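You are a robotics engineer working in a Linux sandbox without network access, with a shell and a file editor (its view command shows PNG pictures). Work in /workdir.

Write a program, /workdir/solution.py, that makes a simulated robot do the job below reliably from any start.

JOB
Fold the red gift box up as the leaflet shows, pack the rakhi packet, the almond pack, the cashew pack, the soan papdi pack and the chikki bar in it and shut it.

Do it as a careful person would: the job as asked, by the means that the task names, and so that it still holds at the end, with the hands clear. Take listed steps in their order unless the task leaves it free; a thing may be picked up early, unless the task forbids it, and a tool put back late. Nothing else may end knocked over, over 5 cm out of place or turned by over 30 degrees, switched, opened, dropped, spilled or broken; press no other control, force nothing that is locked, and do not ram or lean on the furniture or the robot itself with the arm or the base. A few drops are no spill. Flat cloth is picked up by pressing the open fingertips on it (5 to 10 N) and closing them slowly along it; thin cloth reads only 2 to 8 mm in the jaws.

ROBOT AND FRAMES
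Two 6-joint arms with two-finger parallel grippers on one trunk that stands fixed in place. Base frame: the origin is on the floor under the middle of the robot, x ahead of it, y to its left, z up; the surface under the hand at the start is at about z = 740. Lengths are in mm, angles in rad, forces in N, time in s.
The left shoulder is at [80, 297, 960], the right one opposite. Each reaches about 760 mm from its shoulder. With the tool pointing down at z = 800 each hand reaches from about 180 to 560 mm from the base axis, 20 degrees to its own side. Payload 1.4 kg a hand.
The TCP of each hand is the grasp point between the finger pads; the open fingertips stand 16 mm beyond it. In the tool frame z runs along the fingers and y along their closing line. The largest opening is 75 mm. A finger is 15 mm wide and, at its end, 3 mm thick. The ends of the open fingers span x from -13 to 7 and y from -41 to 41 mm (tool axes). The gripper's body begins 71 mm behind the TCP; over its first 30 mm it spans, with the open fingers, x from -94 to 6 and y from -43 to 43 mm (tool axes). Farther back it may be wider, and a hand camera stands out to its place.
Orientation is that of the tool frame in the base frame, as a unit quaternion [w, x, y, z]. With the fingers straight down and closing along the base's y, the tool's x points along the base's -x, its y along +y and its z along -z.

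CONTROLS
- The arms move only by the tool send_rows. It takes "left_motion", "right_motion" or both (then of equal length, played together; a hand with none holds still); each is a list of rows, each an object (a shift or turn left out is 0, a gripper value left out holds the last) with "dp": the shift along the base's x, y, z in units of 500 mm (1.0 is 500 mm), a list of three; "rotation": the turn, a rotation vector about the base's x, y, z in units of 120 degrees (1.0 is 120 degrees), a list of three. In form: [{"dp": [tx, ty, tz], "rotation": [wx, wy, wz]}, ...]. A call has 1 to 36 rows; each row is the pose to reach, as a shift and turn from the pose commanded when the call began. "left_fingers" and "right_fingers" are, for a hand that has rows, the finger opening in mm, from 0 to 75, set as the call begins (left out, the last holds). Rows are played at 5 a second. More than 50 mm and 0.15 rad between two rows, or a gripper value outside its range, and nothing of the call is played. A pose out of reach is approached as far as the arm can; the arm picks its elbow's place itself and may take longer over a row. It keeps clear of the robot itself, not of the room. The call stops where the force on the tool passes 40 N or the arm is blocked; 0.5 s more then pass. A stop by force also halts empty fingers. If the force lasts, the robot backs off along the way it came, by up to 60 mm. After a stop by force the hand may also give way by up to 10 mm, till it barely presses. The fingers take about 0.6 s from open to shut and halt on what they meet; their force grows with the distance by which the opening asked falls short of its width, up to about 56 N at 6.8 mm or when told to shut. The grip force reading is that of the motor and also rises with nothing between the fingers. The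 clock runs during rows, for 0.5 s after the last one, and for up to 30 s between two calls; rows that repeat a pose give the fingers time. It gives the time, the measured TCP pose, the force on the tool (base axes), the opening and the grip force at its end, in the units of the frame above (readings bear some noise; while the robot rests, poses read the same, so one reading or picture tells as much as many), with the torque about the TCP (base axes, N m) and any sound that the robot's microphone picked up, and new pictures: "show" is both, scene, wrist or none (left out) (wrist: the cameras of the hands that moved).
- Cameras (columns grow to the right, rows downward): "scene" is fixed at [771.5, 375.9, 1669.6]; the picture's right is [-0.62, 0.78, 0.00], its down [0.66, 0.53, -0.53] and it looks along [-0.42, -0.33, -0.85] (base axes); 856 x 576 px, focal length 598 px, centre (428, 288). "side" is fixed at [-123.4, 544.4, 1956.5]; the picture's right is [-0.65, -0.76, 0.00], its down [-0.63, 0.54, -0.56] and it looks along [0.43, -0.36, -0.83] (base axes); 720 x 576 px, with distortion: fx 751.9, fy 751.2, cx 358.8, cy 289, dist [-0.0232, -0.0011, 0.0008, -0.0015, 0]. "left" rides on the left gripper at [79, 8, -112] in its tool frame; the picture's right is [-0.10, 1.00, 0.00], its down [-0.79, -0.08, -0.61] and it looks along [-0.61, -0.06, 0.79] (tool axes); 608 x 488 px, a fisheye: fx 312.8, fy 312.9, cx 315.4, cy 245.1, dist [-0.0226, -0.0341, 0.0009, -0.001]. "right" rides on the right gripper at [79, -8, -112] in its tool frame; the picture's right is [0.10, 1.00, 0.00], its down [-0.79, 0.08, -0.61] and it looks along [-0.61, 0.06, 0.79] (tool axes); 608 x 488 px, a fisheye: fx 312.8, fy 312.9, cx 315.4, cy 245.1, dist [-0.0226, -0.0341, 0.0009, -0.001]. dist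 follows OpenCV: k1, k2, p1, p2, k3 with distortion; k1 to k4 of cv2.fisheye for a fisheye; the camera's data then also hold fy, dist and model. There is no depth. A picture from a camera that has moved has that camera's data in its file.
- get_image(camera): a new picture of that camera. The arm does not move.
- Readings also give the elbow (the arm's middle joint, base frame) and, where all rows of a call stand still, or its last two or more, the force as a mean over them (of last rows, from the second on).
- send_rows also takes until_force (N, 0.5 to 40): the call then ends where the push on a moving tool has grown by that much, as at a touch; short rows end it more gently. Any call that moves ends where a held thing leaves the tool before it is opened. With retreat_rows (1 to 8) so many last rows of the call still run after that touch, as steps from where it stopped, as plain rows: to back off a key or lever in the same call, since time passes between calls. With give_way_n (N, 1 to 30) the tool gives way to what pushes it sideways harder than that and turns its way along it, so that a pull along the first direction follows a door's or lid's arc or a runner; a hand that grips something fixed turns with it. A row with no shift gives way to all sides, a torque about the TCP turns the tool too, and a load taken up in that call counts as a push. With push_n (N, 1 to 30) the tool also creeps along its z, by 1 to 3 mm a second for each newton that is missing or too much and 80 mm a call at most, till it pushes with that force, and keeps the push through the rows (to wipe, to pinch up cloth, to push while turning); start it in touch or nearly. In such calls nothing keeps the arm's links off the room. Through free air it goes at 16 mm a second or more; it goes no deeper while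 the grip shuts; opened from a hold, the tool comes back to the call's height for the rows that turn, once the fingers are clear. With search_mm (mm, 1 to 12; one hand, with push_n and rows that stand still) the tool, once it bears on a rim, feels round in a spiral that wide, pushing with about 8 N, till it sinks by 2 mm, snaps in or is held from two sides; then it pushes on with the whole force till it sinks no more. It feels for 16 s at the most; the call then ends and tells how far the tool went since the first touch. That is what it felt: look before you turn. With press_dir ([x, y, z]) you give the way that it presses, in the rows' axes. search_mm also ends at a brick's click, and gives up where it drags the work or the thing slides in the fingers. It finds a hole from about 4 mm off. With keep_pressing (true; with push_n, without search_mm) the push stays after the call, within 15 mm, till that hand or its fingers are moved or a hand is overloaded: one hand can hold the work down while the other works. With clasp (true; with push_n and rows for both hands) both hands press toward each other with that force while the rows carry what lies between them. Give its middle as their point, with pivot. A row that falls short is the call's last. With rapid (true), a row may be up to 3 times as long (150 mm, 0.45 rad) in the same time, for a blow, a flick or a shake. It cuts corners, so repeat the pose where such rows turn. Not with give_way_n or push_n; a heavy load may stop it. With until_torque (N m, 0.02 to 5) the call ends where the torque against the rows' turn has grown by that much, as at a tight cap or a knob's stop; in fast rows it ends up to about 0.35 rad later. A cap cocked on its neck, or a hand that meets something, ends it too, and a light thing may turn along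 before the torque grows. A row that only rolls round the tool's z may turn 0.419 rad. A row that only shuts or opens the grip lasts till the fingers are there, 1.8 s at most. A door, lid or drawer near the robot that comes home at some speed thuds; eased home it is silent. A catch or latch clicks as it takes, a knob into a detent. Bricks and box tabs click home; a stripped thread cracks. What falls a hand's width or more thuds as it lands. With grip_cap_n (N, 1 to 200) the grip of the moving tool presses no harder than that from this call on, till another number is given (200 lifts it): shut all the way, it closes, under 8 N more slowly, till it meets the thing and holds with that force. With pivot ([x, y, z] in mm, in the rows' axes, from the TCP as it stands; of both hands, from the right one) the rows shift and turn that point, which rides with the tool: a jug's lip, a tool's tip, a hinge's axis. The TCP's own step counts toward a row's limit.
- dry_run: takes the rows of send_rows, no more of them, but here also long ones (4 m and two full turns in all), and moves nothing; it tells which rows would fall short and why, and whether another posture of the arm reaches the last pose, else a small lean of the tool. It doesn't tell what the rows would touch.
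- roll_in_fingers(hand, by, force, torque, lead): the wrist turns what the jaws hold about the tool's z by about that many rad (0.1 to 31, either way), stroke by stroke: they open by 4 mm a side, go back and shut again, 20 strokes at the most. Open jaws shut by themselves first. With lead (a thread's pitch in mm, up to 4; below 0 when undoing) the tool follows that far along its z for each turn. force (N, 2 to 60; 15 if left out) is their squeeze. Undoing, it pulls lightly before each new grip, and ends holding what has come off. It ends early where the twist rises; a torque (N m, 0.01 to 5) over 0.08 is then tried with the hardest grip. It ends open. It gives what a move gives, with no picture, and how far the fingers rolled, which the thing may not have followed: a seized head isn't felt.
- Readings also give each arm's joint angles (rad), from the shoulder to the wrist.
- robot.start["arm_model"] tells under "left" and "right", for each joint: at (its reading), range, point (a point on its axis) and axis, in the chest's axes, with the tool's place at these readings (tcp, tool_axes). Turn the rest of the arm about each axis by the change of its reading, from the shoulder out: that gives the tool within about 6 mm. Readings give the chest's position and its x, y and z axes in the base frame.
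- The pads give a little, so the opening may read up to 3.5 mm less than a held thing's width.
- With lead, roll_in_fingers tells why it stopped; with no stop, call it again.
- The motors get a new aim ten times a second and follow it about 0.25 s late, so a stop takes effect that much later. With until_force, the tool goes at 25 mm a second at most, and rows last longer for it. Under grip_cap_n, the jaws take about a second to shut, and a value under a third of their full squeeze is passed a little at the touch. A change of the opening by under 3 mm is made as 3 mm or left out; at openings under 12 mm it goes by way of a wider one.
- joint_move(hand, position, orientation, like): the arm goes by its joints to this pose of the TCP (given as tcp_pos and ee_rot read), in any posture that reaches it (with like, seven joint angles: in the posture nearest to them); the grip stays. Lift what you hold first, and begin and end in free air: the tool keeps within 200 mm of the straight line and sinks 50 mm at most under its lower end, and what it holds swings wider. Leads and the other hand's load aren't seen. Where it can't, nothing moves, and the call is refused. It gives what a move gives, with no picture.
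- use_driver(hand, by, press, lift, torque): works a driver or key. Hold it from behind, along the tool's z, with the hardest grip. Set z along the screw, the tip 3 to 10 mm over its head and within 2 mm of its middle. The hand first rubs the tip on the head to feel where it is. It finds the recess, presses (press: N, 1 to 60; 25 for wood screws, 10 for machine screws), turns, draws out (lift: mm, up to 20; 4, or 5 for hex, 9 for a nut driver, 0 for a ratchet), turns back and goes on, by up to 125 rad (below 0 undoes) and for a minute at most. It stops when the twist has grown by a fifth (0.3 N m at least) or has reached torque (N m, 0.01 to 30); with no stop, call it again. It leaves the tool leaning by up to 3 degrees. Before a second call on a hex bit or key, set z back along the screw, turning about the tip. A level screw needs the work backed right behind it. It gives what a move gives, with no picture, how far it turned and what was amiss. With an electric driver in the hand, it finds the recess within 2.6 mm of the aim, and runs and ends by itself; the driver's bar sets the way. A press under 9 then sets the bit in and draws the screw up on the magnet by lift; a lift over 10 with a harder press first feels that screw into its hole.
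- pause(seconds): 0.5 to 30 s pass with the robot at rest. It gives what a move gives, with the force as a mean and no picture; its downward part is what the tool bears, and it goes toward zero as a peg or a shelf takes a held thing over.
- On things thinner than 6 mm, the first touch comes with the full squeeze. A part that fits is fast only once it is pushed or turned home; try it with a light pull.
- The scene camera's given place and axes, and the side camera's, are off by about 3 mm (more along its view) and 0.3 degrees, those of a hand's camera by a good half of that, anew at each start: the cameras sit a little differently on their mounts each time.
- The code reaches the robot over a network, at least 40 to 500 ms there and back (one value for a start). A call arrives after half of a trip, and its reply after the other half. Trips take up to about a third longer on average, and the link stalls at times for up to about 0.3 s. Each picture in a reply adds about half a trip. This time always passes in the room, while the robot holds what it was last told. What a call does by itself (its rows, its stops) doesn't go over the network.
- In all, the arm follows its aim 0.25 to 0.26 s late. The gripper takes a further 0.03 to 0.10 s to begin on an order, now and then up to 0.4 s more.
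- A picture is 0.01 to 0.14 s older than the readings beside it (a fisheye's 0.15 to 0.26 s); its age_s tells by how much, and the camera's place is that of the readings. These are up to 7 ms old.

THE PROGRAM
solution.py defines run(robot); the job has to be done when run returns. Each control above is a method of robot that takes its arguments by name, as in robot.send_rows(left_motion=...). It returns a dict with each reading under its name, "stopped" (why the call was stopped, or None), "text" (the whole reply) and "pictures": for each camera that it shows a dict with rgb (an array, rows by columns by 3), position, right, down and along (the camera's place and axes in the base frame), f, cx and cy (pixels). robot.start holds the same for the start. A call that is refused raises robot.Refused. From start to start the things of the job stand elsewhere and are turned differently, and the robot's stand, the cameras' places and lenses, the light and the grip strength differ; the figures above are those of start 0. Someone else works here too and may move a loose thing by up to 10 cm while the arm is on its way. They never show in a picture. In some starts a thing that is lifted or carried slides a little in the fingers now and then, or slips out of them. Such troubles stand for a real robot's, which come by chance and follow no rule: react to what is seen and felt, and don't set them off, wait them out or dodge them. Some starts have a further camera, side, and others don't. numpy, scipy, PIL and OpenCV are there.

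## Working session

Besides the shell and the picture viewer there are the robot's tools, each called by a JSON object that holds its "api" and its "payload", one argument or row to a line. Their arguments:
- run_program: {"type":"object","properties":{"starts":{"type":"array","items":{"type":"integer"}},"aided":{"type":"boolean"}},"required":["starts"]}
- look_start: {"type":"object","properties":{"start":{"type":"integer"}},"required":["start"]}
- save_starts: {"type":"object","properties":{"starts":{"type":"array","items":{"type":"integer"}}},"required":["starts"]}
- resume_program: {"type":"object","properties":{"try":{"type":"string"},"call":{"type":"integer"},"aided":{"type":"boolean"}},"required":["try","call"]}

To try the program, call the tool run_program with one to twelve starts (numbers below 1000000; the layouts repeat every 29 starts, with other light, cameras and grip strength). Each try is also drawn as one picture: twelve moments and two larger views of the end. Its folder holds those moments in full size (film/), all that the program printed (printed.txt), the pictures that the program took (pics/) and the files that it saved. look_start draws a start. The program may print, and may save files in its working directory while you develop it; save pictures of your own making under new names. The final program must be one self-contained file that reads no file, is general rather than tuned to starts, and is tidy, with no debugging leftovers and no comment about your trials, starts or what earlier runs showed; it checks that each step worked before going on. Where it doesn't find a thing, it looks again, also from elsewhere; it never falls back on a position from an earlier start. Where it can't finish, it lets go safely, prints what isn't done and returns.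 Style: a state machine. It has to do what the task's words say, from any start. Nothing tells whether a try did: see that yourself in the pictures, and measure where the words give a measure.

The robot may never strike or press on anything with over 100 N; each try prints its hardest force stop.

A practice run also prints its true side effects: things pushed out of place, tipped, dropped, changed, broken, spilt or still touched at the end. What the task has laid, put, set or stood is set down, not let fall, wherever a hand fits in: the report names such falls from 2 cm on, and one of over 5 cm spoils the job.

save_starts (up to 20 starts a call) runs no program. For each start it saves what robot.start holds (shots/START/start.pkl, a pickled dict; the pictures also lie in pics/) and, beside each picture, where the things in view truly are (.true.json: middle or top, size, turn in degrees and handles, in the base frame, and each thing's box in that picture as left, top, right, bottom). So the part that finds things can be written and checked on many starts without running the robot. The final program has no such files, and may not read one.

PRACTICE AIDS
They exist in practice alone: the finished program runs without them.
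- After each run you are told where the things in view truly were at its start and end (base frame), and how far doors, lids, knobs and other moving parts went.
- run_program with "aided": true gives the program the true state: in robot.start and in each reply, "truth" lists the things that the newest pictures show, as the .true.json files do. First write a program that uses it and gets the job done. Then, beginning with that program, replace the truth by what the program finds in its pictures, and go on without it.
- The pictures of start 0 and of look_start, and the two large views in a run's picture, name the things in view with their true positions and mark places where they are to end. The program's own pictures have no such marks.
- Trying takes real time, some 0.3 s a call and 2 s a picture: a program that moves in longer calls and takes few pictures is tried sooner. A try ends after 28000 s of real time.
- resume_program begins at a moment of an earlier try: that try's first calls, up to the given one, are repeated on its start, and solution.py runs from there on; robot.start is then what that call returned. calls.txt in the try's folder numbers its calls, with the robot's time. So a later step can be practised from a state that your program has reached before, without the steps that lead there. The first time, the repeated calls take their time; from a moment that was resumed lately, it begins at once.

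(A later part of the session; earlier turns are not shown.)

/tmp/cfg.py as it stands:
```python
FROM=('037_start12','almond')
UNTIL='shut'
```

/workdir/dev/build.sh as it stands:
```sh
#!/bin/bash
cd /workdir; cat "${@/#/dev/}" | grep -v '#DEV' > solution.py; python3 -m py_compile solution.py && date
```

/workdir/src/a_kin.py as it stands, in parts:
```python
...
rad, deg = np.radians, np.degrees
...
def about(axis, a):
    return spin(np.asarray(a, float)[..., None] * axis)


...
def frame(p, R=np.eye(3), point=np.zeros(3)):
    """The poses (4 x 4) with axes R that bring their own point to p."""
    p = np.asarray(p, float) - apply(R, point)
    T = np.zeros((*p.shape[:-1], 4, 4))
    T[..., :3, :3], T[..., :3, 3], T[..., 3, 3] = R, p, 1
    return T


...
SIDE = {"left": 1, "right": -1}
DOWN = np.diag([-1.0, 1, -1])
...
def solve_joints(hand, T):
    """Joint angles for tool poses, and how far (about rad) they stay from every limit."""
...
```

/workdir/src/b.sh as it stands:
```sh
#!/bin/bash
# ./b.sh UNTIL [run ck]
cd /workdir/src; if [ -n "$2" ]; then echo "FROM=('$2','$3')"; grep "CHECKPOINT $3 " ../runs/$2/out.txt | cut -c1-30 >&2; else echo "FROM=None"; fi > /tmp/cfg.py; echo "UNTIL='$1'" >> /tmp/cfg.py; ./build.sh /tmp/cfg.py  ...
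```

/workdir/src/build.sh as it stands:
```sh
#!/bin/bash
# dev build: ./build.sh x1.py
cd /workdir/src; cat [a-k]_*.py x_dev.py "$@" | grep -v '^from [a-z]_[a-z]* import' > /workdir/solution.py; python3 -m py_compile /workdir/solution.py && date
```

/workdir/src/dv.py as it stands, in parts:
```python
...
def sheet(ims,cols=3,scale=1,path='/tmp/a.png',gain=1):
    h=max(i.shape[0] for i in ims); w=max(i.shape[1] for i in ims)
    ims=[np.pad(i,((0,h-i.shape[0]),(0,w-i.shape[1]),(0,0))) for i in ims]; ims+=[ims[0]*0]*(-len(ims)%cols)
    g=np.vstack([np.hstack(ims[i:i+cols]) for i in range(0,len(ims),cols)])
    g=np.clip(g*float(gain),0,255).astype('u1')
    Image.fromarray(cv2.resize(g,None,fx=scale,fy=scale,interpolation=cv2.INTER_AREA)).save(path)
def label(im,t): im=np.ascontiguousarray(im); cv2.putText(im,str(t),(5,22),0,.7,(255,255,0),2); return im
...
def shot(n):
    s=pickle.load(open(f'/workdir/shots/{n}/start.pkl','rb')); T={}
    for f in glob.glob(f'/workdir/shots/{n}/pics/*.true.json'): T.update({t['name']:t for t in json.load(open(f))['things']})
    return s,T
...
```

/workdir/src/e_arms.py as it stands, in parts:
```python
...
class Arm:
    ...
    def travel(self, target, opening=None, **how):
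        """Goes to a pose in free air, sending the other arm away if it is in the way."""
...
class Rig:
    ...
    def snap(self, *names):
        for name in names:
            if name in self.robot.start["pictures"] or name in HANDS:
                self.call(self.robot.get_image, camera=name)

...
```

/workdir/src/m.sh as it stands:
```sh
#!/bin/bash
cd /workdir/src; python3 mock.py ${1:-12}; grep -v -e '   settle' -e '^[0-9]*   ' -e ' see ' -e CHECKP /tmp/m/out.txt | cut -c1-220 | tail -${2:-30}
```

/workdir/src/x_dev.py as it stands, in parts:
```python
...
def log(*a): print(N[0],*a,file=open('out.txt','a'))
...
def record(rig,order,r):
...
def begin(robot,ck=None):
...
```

```bash
cd /workdir/src && cat > /tmp/v.py <<'E'
from dv import *
ims=[]
for n in (0,1,8,13,20,25):
    s,T=shot(n); ims.append(label(s['pictures']['scene']['rgb'].copy(),n))
sheet(ims,2,1)
s,T=shot(0); print(list(s.keys())); 
for k,v in T.items(): print(k,{a:b for a,b in v.items() if a not in('name','box')})
print([('side' in shot(n)[0]['pictures'])*1 for n in range(49)])
E
PYTHONPATH=$PYTHONPATH:. python3 /tmp/v.py | cut -c1-200
```

```text
['stopped', 'text', 'time_s', 'left_tcp_pos', 'left_ee_rot', 'left_contact_force', 'left_ft_torque', 'left_gripper_width', 'left_finger_force', 'left_joint angles', 'left_elbow', 'right_tcp_pos', 'rig
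red gift box {'centre': [366.0, 102.0, 741.0], 'size': [203.0, 173.0, 3.0], 'yaw': -165.0, 'tilt': 0, 'foot_top_z': [740.0, 743.0]}
rakhi packet {'centre': [285.0, 304.0, 751.0], 'size': [110.0, 40.0, 17.0], 'yaw': 147.0, 'tilt': 2, 'foot_top_z': [740.0, 761.0]}
red gift box inside {'top': [366.0, 101.0, 743.0], 'size': [176.0, 136.0], 'yaw': -165.0}
almond pack {'centre': [398.0, 281.0, 753.0], 'size': [70.0, 50.0, 20.0], 'yaw': 14.0, 'tilt': 0, 'foot_top_z': [743.0, 763.0]}
cashew pack {'centre': [406.0, 387.0, 750.0], 'size': [70.0, 50.0, 20.0], 'yaw': -50.0, 'tilt': 0, 'foot_top_z': [740.0, 760.0]}
soan papdi pack {'centre': [608.0, 286.0, 750.0], 'size': [55.0, 55.0, 20.0], 'yaw': -35.0, 'tilt': 0, 'foot_top_z': [740.0, 760.0]}
chikki bar {'centre': [496.0, -363.0, 748.0], 'size': [90.0, 40.0, 17.0], 'yaw': 111.0, 'tilt': 0, 'foot_top_z': [740.0, 757.0]}
red gift box right back ear {'centre': [272.0, -40.0, 741.0], 'handles': [[282.0, -61.0, 741.0]], 'moves': 'turns', 'axis': [-0.96, -0.26, 0.0], 'pivot': [264.0, -12.0, 741.0], 'now': 0.0, 'shut_open'
red gift box right side {'centre': [242.0, 68.0, 742.0], 'moves': 'turns', 'axis': [-0.26, 0.96, 0.0], 'pivot': [268.0, 76.0, 741.0], 'now': -0.0, 'shut_open': [90.0, 0.0]}
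red gift box inner wall {'centre': [320.0, 269.0, 741.0], 'handles': [[315.0, 286.0, 741.0]], 'moves': 'turns', 'axis': [0.96, 0.26, 0.0], 'pivot': [327.0, 244.0, 741.0], 'now': 0.0, 'shut_open': [90.
red gift box wall top {'centre': [328.0, 240.0, 741.0], 'moves': 'turns', 'axis': [0.96, 0.26, 0.0], 'pivot': [329.0, 237.0, 741.0], 'now': 0.0, 'shut_open': [90.0, 0.0]}
red gift box front wall {'centre': [336.0, 212.0, 741.0], 'moves': 'turns', 'axis': [0.96, 0.26, 0.0], 'pivot': [343.0, 186.0, 742.0], 'now': -0.0, 'shut_open': [90.0, 0.0]}
red gift box back wall {'centre': [396.0, -7.0, 741.0], 'moves': 'turns', 'axis': [-0.96, -0.26, 0.0], 'pivot': [389.0, 19.0, 741.0], 'now': -0.0, 'shut_open': [90.0, 0.0]}
red gift box right lid wing {'centre': [312.0, -145.0, 741.0], 'handles': [[299.0, -162.0, 741.0]], 'moves': 'turns', 'axis': [-0.26, 0.96, 0.0], 'pivot': [331.0, -137.0, 741.0], 'now': 0.0, 'shut_ope
red gift box right front ear {'centre': [213.0, 177.0, 742.0], 'handles': [[211.0, 200.0, 742.0]], 'moves': 'turns', 'axis': [0.96, 0.26, 0.0], 'pivot': [220.0, 149.0, 742.0], 'now': -0.0, 'shut_open'
red gift box lid {'centre': [424.0, -111.0, 741.0], 'moves': 'turns', 'axis': [-0.96, -0.26, 0.0], 'pivot': [403.0, -32.0, 741.0], 'now': 0.0, 'shut_open': [90.0, 0.0]}
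[1, 1, 1, 1, 1, 1, 1, 1, 1, 1, 1, 1, 1, 1, 1, 1, 1, 1, 1, 1, 1, 1, 1, 1, 1, 1, 1, 1, 1, 1, 1, 1, 1, 1, 1, 1, 1, 1, 1, 1, 1, 1, 1, 1, 1, 1, 1, 1, 1]
```

View /tmp/a.png

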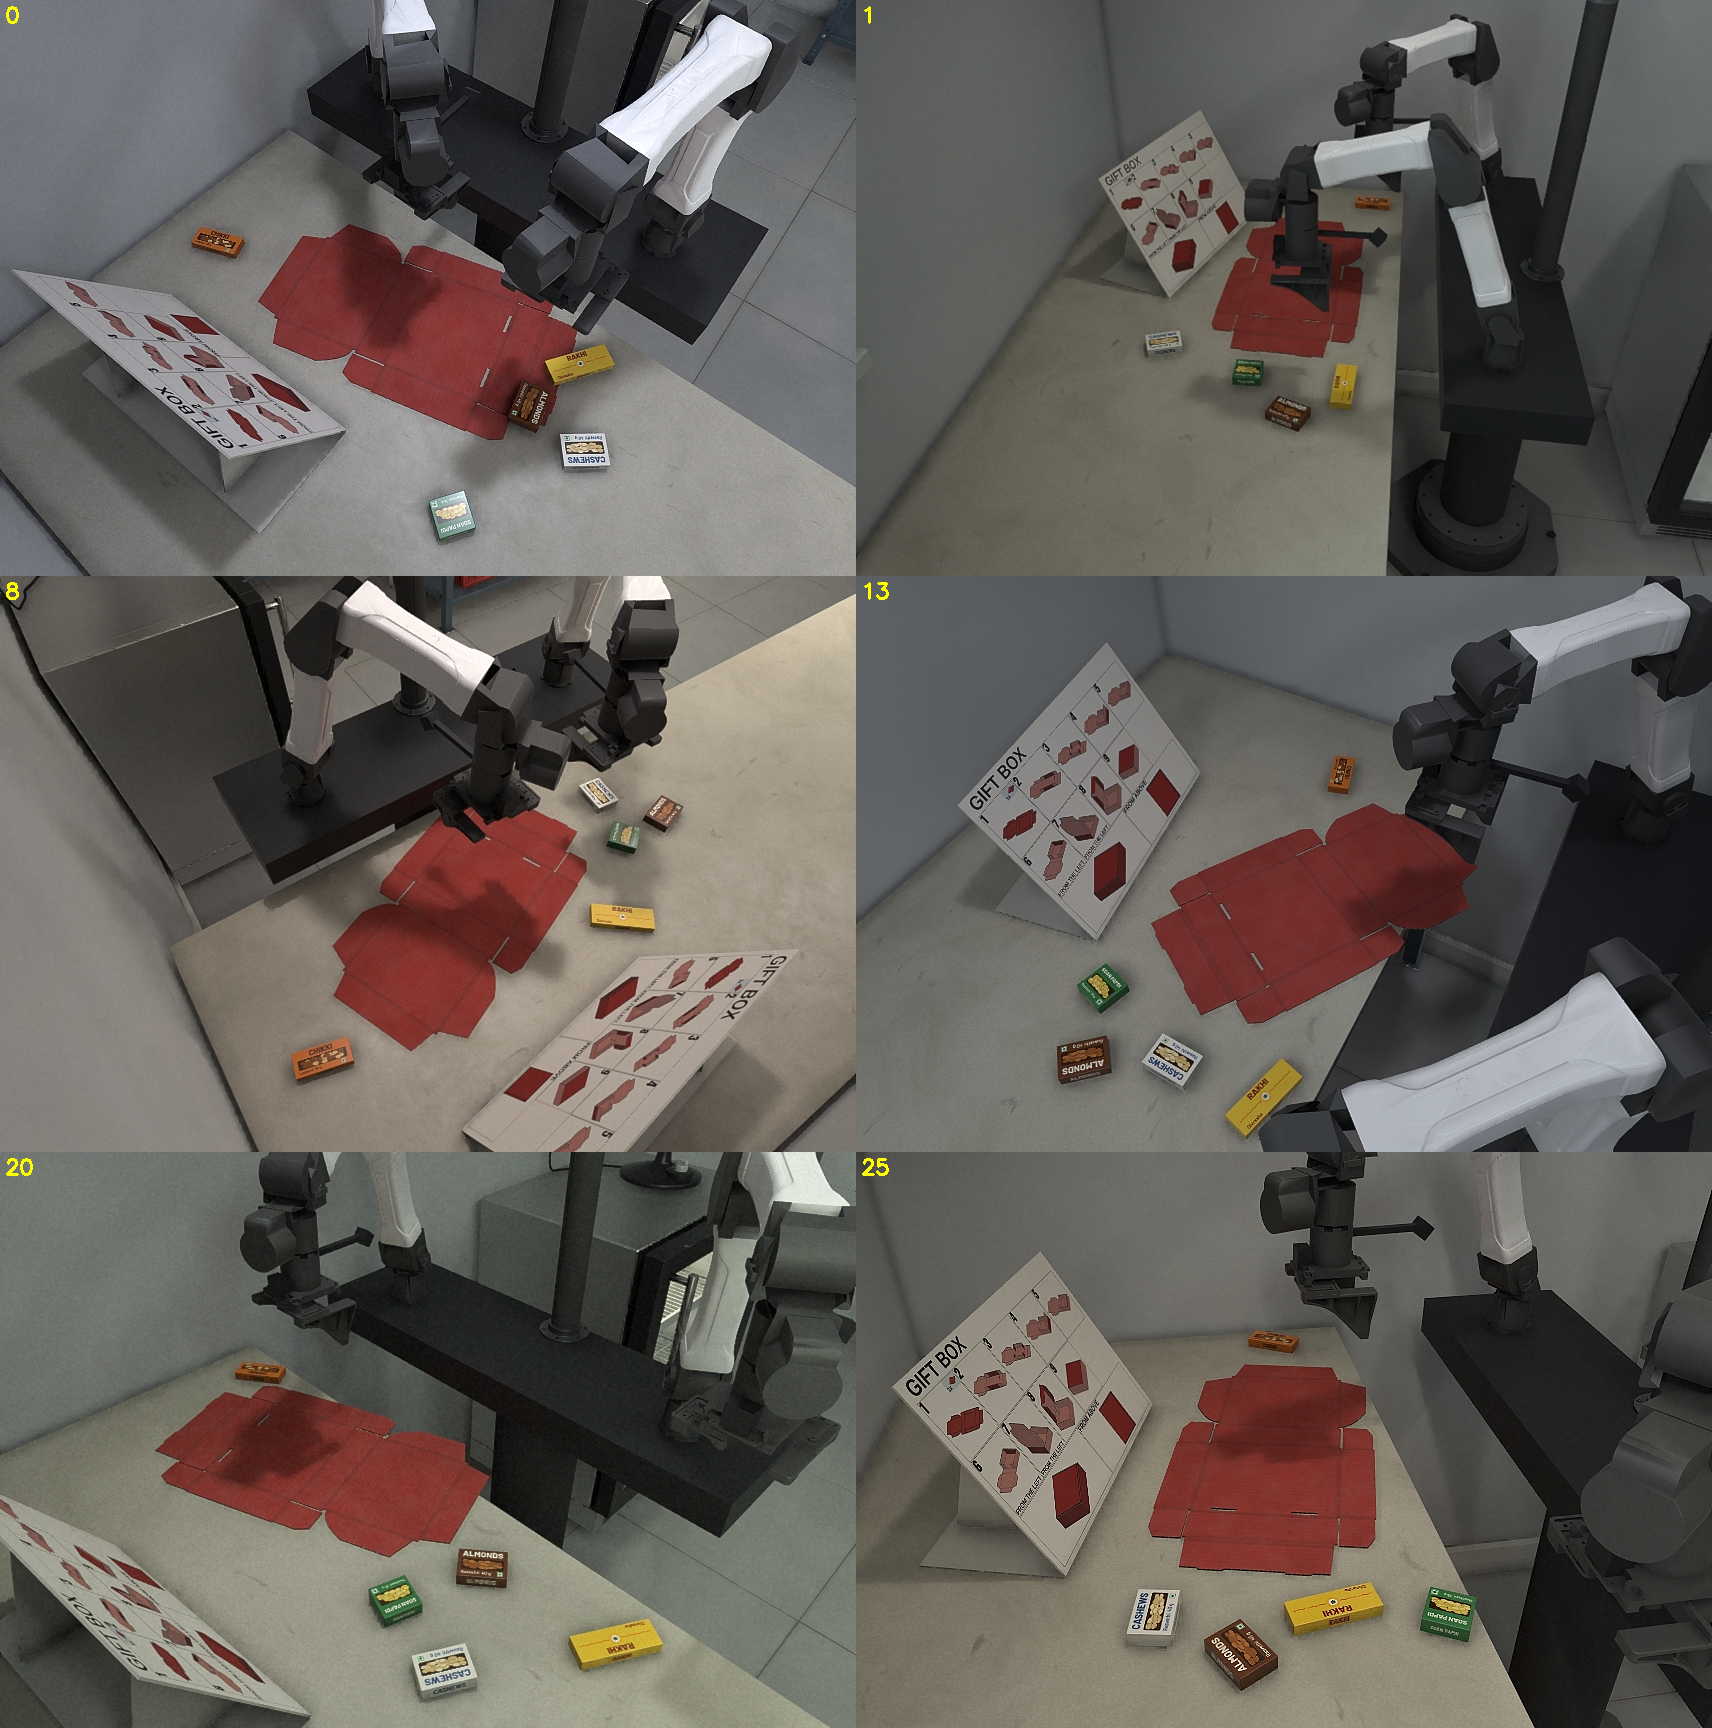

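```bash
cd /workdir/src && cat > /tmp/v.py <<'E'
from dv import *
ims=[]
for n in (1,13):
    s,T=shot(n)
    for c in('side','left','right'): ims.append(label(s['pictures'][c]['rgb'].copy(),f'{n}{c}'))
sheet(ims,3,.75)
for n in range(0,29,1):
    s,T=shot(n); print(n,np.round(s['left_tcp_pos']),np.round(s['right_tcp_pos']),np.round(s['pictures']['scene']['position']),np.round(s['pictures']['side']['position']))
E
PYTHONPATH=$PYTHONPATH:. python3 /tmp/v.py | cut -c1-200
```

```text
0 [305. 250. 980.] [273. -20. 952.] [ 772.  376. 1670.] [-123.  544. 1956.]
1 [378. 275. 952.] [ 264.  -72. 1015.] [ 290. 1432. 1766.] [ 662.  752. 1388.]
2 [295. 302. 951.] [274. -10. 952.] [ 322. 1209. 1567.] [ 214. 1984. 2012.]
3 [282. 275. 985.] [271. -40. 952.] [ 738.  527. 1636.] [-978. 1997. 2275.]
4 [248. 594. 954.] [272. -10. 952.] [ 251.  782. 1626.] [  34. 1344. 2077.]
5 [344. 329. 952.] [ 311. -370.  949.] [ 921. -182. 1614.] [ 194. -132. 1804.]
6 [326. 223. 948.] [271. -37. 952.] [ 917.  956. 1767.] [ 206.  -78. 1901.]
7 [260. 297. 989.] [273.   8. 954.] [ 739.  568. 1604.] [-288. 1139. 2011.]
8 [311. 123. 953.] [ 309. -123.  952.] [ 778. -502. 1663.] [ -28. -298. 2139.]
9 [290. 317. 953.] [271. -21. 952.] [ 312.  764. 1558.] [ 630. 1475. 1910.]
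10 [280. 571. 954.] [269. -53. 952.] [-1180.   890.  2177.] [-507.  553. 1684.]
11 [229. 501. 992.] [ 288. -420.  954.] [ -17.  405. 1717.] [ 722.  820. 1455.]
12 [304. 368. 977.] [ 311. -367.  953.] [ 818.  603. 1573.] [ 189. -177. 1814.]
13 [208. 513. 972.] [270. -32. 988.] [ 208.  627. 1674.] [ 861. 1331. 2066.]
14 [350. 181. 952.] [ 260.  -75. 1014.] [ 862.  438. 1538.] [ 180. -203. 1795.]
15 [ 202.  515. 1008.] [ 301. -393.  948.] [ -18.  449. 1743.] [ 916.  533. 1661.]
16 [362. 348. 952.] [273. -27. 953.] [-165. 1049. 1653.] [ 148. -317. 1886.]
17 [272. 288. 951.] [273.  14. 952.] [ 842. -299. 1642.] [-222.  918. 2230.]
18 [326. 220. 983.] [ 280. -439.  999.] [ 791.  590. 1602.] [ 240. -130. 1926.]
19 [376. 232. 952.] [266. -55. 953.] [  79. -348. 1665.] [ 842. -367. 1665.]
20 [ 262.  467. 1025.] [ 352. -177.  957.] [ 922.  637. 1516.] [ 105.  -26. 2242.]
21 [313. 243. 979.] [324. -83. 952.] [ 844.  437. 1581.] [ 151. -142. 1859.]
22 [201. 618. 952.] [ 314. -358.  949.] [ 222.  809. 1608.] [  76. 1326. 2131.]
23 [278. 280. 984.] [272. -16. 958.] [ 952.  228. 1693.] [ 152.  900. 1860.]
24 [328. 270. 952.] [ 306. -383.  951.] [ 805.  679. 1413.] [ 212.  779. 1345.]
25 [259. 469. 980.] [ 355. -171.  952.] [ 619.  818. 1416.] [ 187. 1209. 2116.]
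26 [370. 350. 952.] [271. -38. 986.] [-174. 1870. 2118.] [ 762.  772. 1454.]
27 [322. 381. 956.] [ 313. -356.  954.] [ 452.  952. 1388.] [ 475. 1462. 1976.]
28 [ 293.  266. 1011.] [272.  13. 953.] [ 878.  475. 1621.] [ 128. -179. 1817.]
```

View /tmp/a.png

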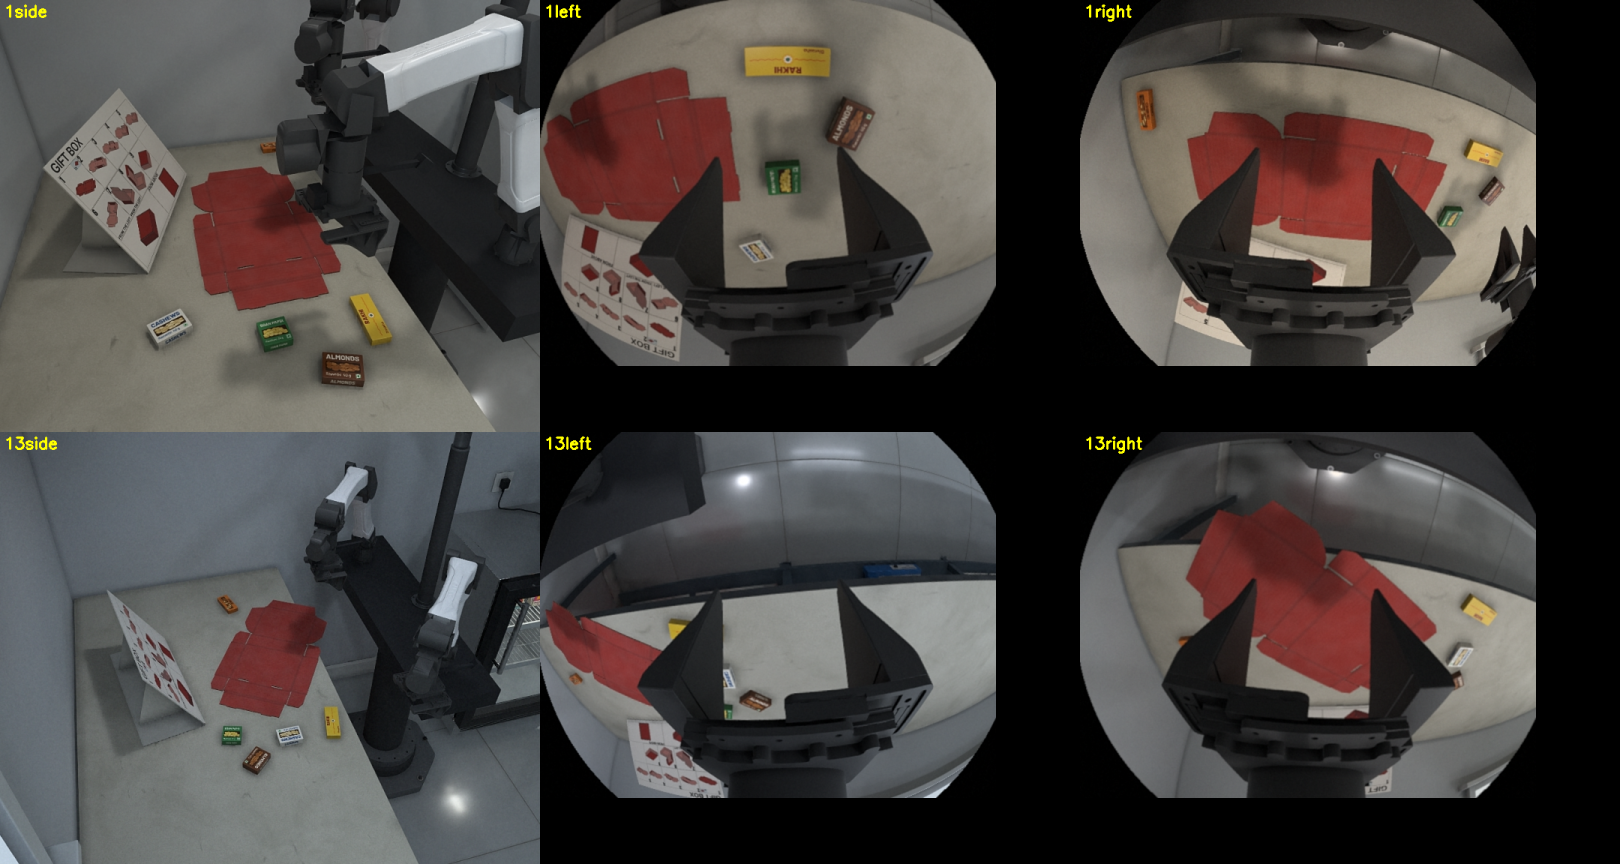

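```bash
cd /workdir/src && cat > x3.py <<'E'
LOOKOUTS=((340,300,1000,-8),(420,330,1000,28),(380,110,980,12))
def run(robot):
    rig=begin(robot)
    d={k:v for k,v in robot.start.items() if k not in('pictures','arm_model')}; record(rig,{},robot.start)
    for arm in rig.arms:
        for x,y,z,t in LOOKOUTS[::-1]:
            T=frame([x,y*SIDE[arm.hand],z],DOWN@about(Y,rad(t)))
            log(T[:3,2],solve_joints(arm.hand,T)[1]*100)
            arm.travel(T,rest=1,look=True)
    rig.snap('scene','side')
    print('t',rig.reply['time_s'])
E
X=x3.py ./b.sh none && ./m.sh 0
```

```text
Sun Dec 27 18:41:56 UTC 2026
t 14.399999999999999
cpu 0.6405770778656006
1 [-0.2  0.  -1. ] -23.81465709559634
2 [-0.5  0.  -0.9] -72.19337209635124
3 [ 0.1  0.  -1. ] 26.26400279614294
4 [-0.2  0.  -1. ] -23.81465709559634
5 [-0.5  0.  -0.9] -72.19337209635124
6 [ 0.1  0.  -1. ] 26.26400279614294
```

```bash
cd /workdir/src && sed -i 's/about(Y,rad(t))/about(Y,-rad(t))/; s/^LOOKOUTS.*/LOOKOUTS=((330,300,950,-5),(420,330,1010,28),(380,110,980,12))/' x3.py && X=x3.py ./b.sh none && ./m.sh 0
```

```text
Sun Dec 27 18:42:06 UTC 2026
t 11.600000000000001
cpu 0.5284733772277832
1 [ 0.2  0.  -1. ] 31.560849945335722
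2 [ 0.5  0.  -0.9] 61.5354926412713
3 [-0.1  0.  -1. ] 23.923326660379686
4 [ 0.2  0.  -1. ] 31.560849945335722
5 [ 0.5  0.  -0.9] 61.5354926412713
6 [-0.1  0.  -1. ] 23.923326660379686
```

```bash
cd /workdir/src && sed -i 's/(330,300,950,-5)/(320,300,950,-10)/' x3.py && X=x3.py ./b.sh none && ./m.sh 0 | tail -2
```

```text
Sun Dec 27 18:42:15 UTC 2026
5 [ 0.5  0.  -0.9] 61.5354926412713
6 [-0.2  0.  -1. ] 16.634466299570903
```

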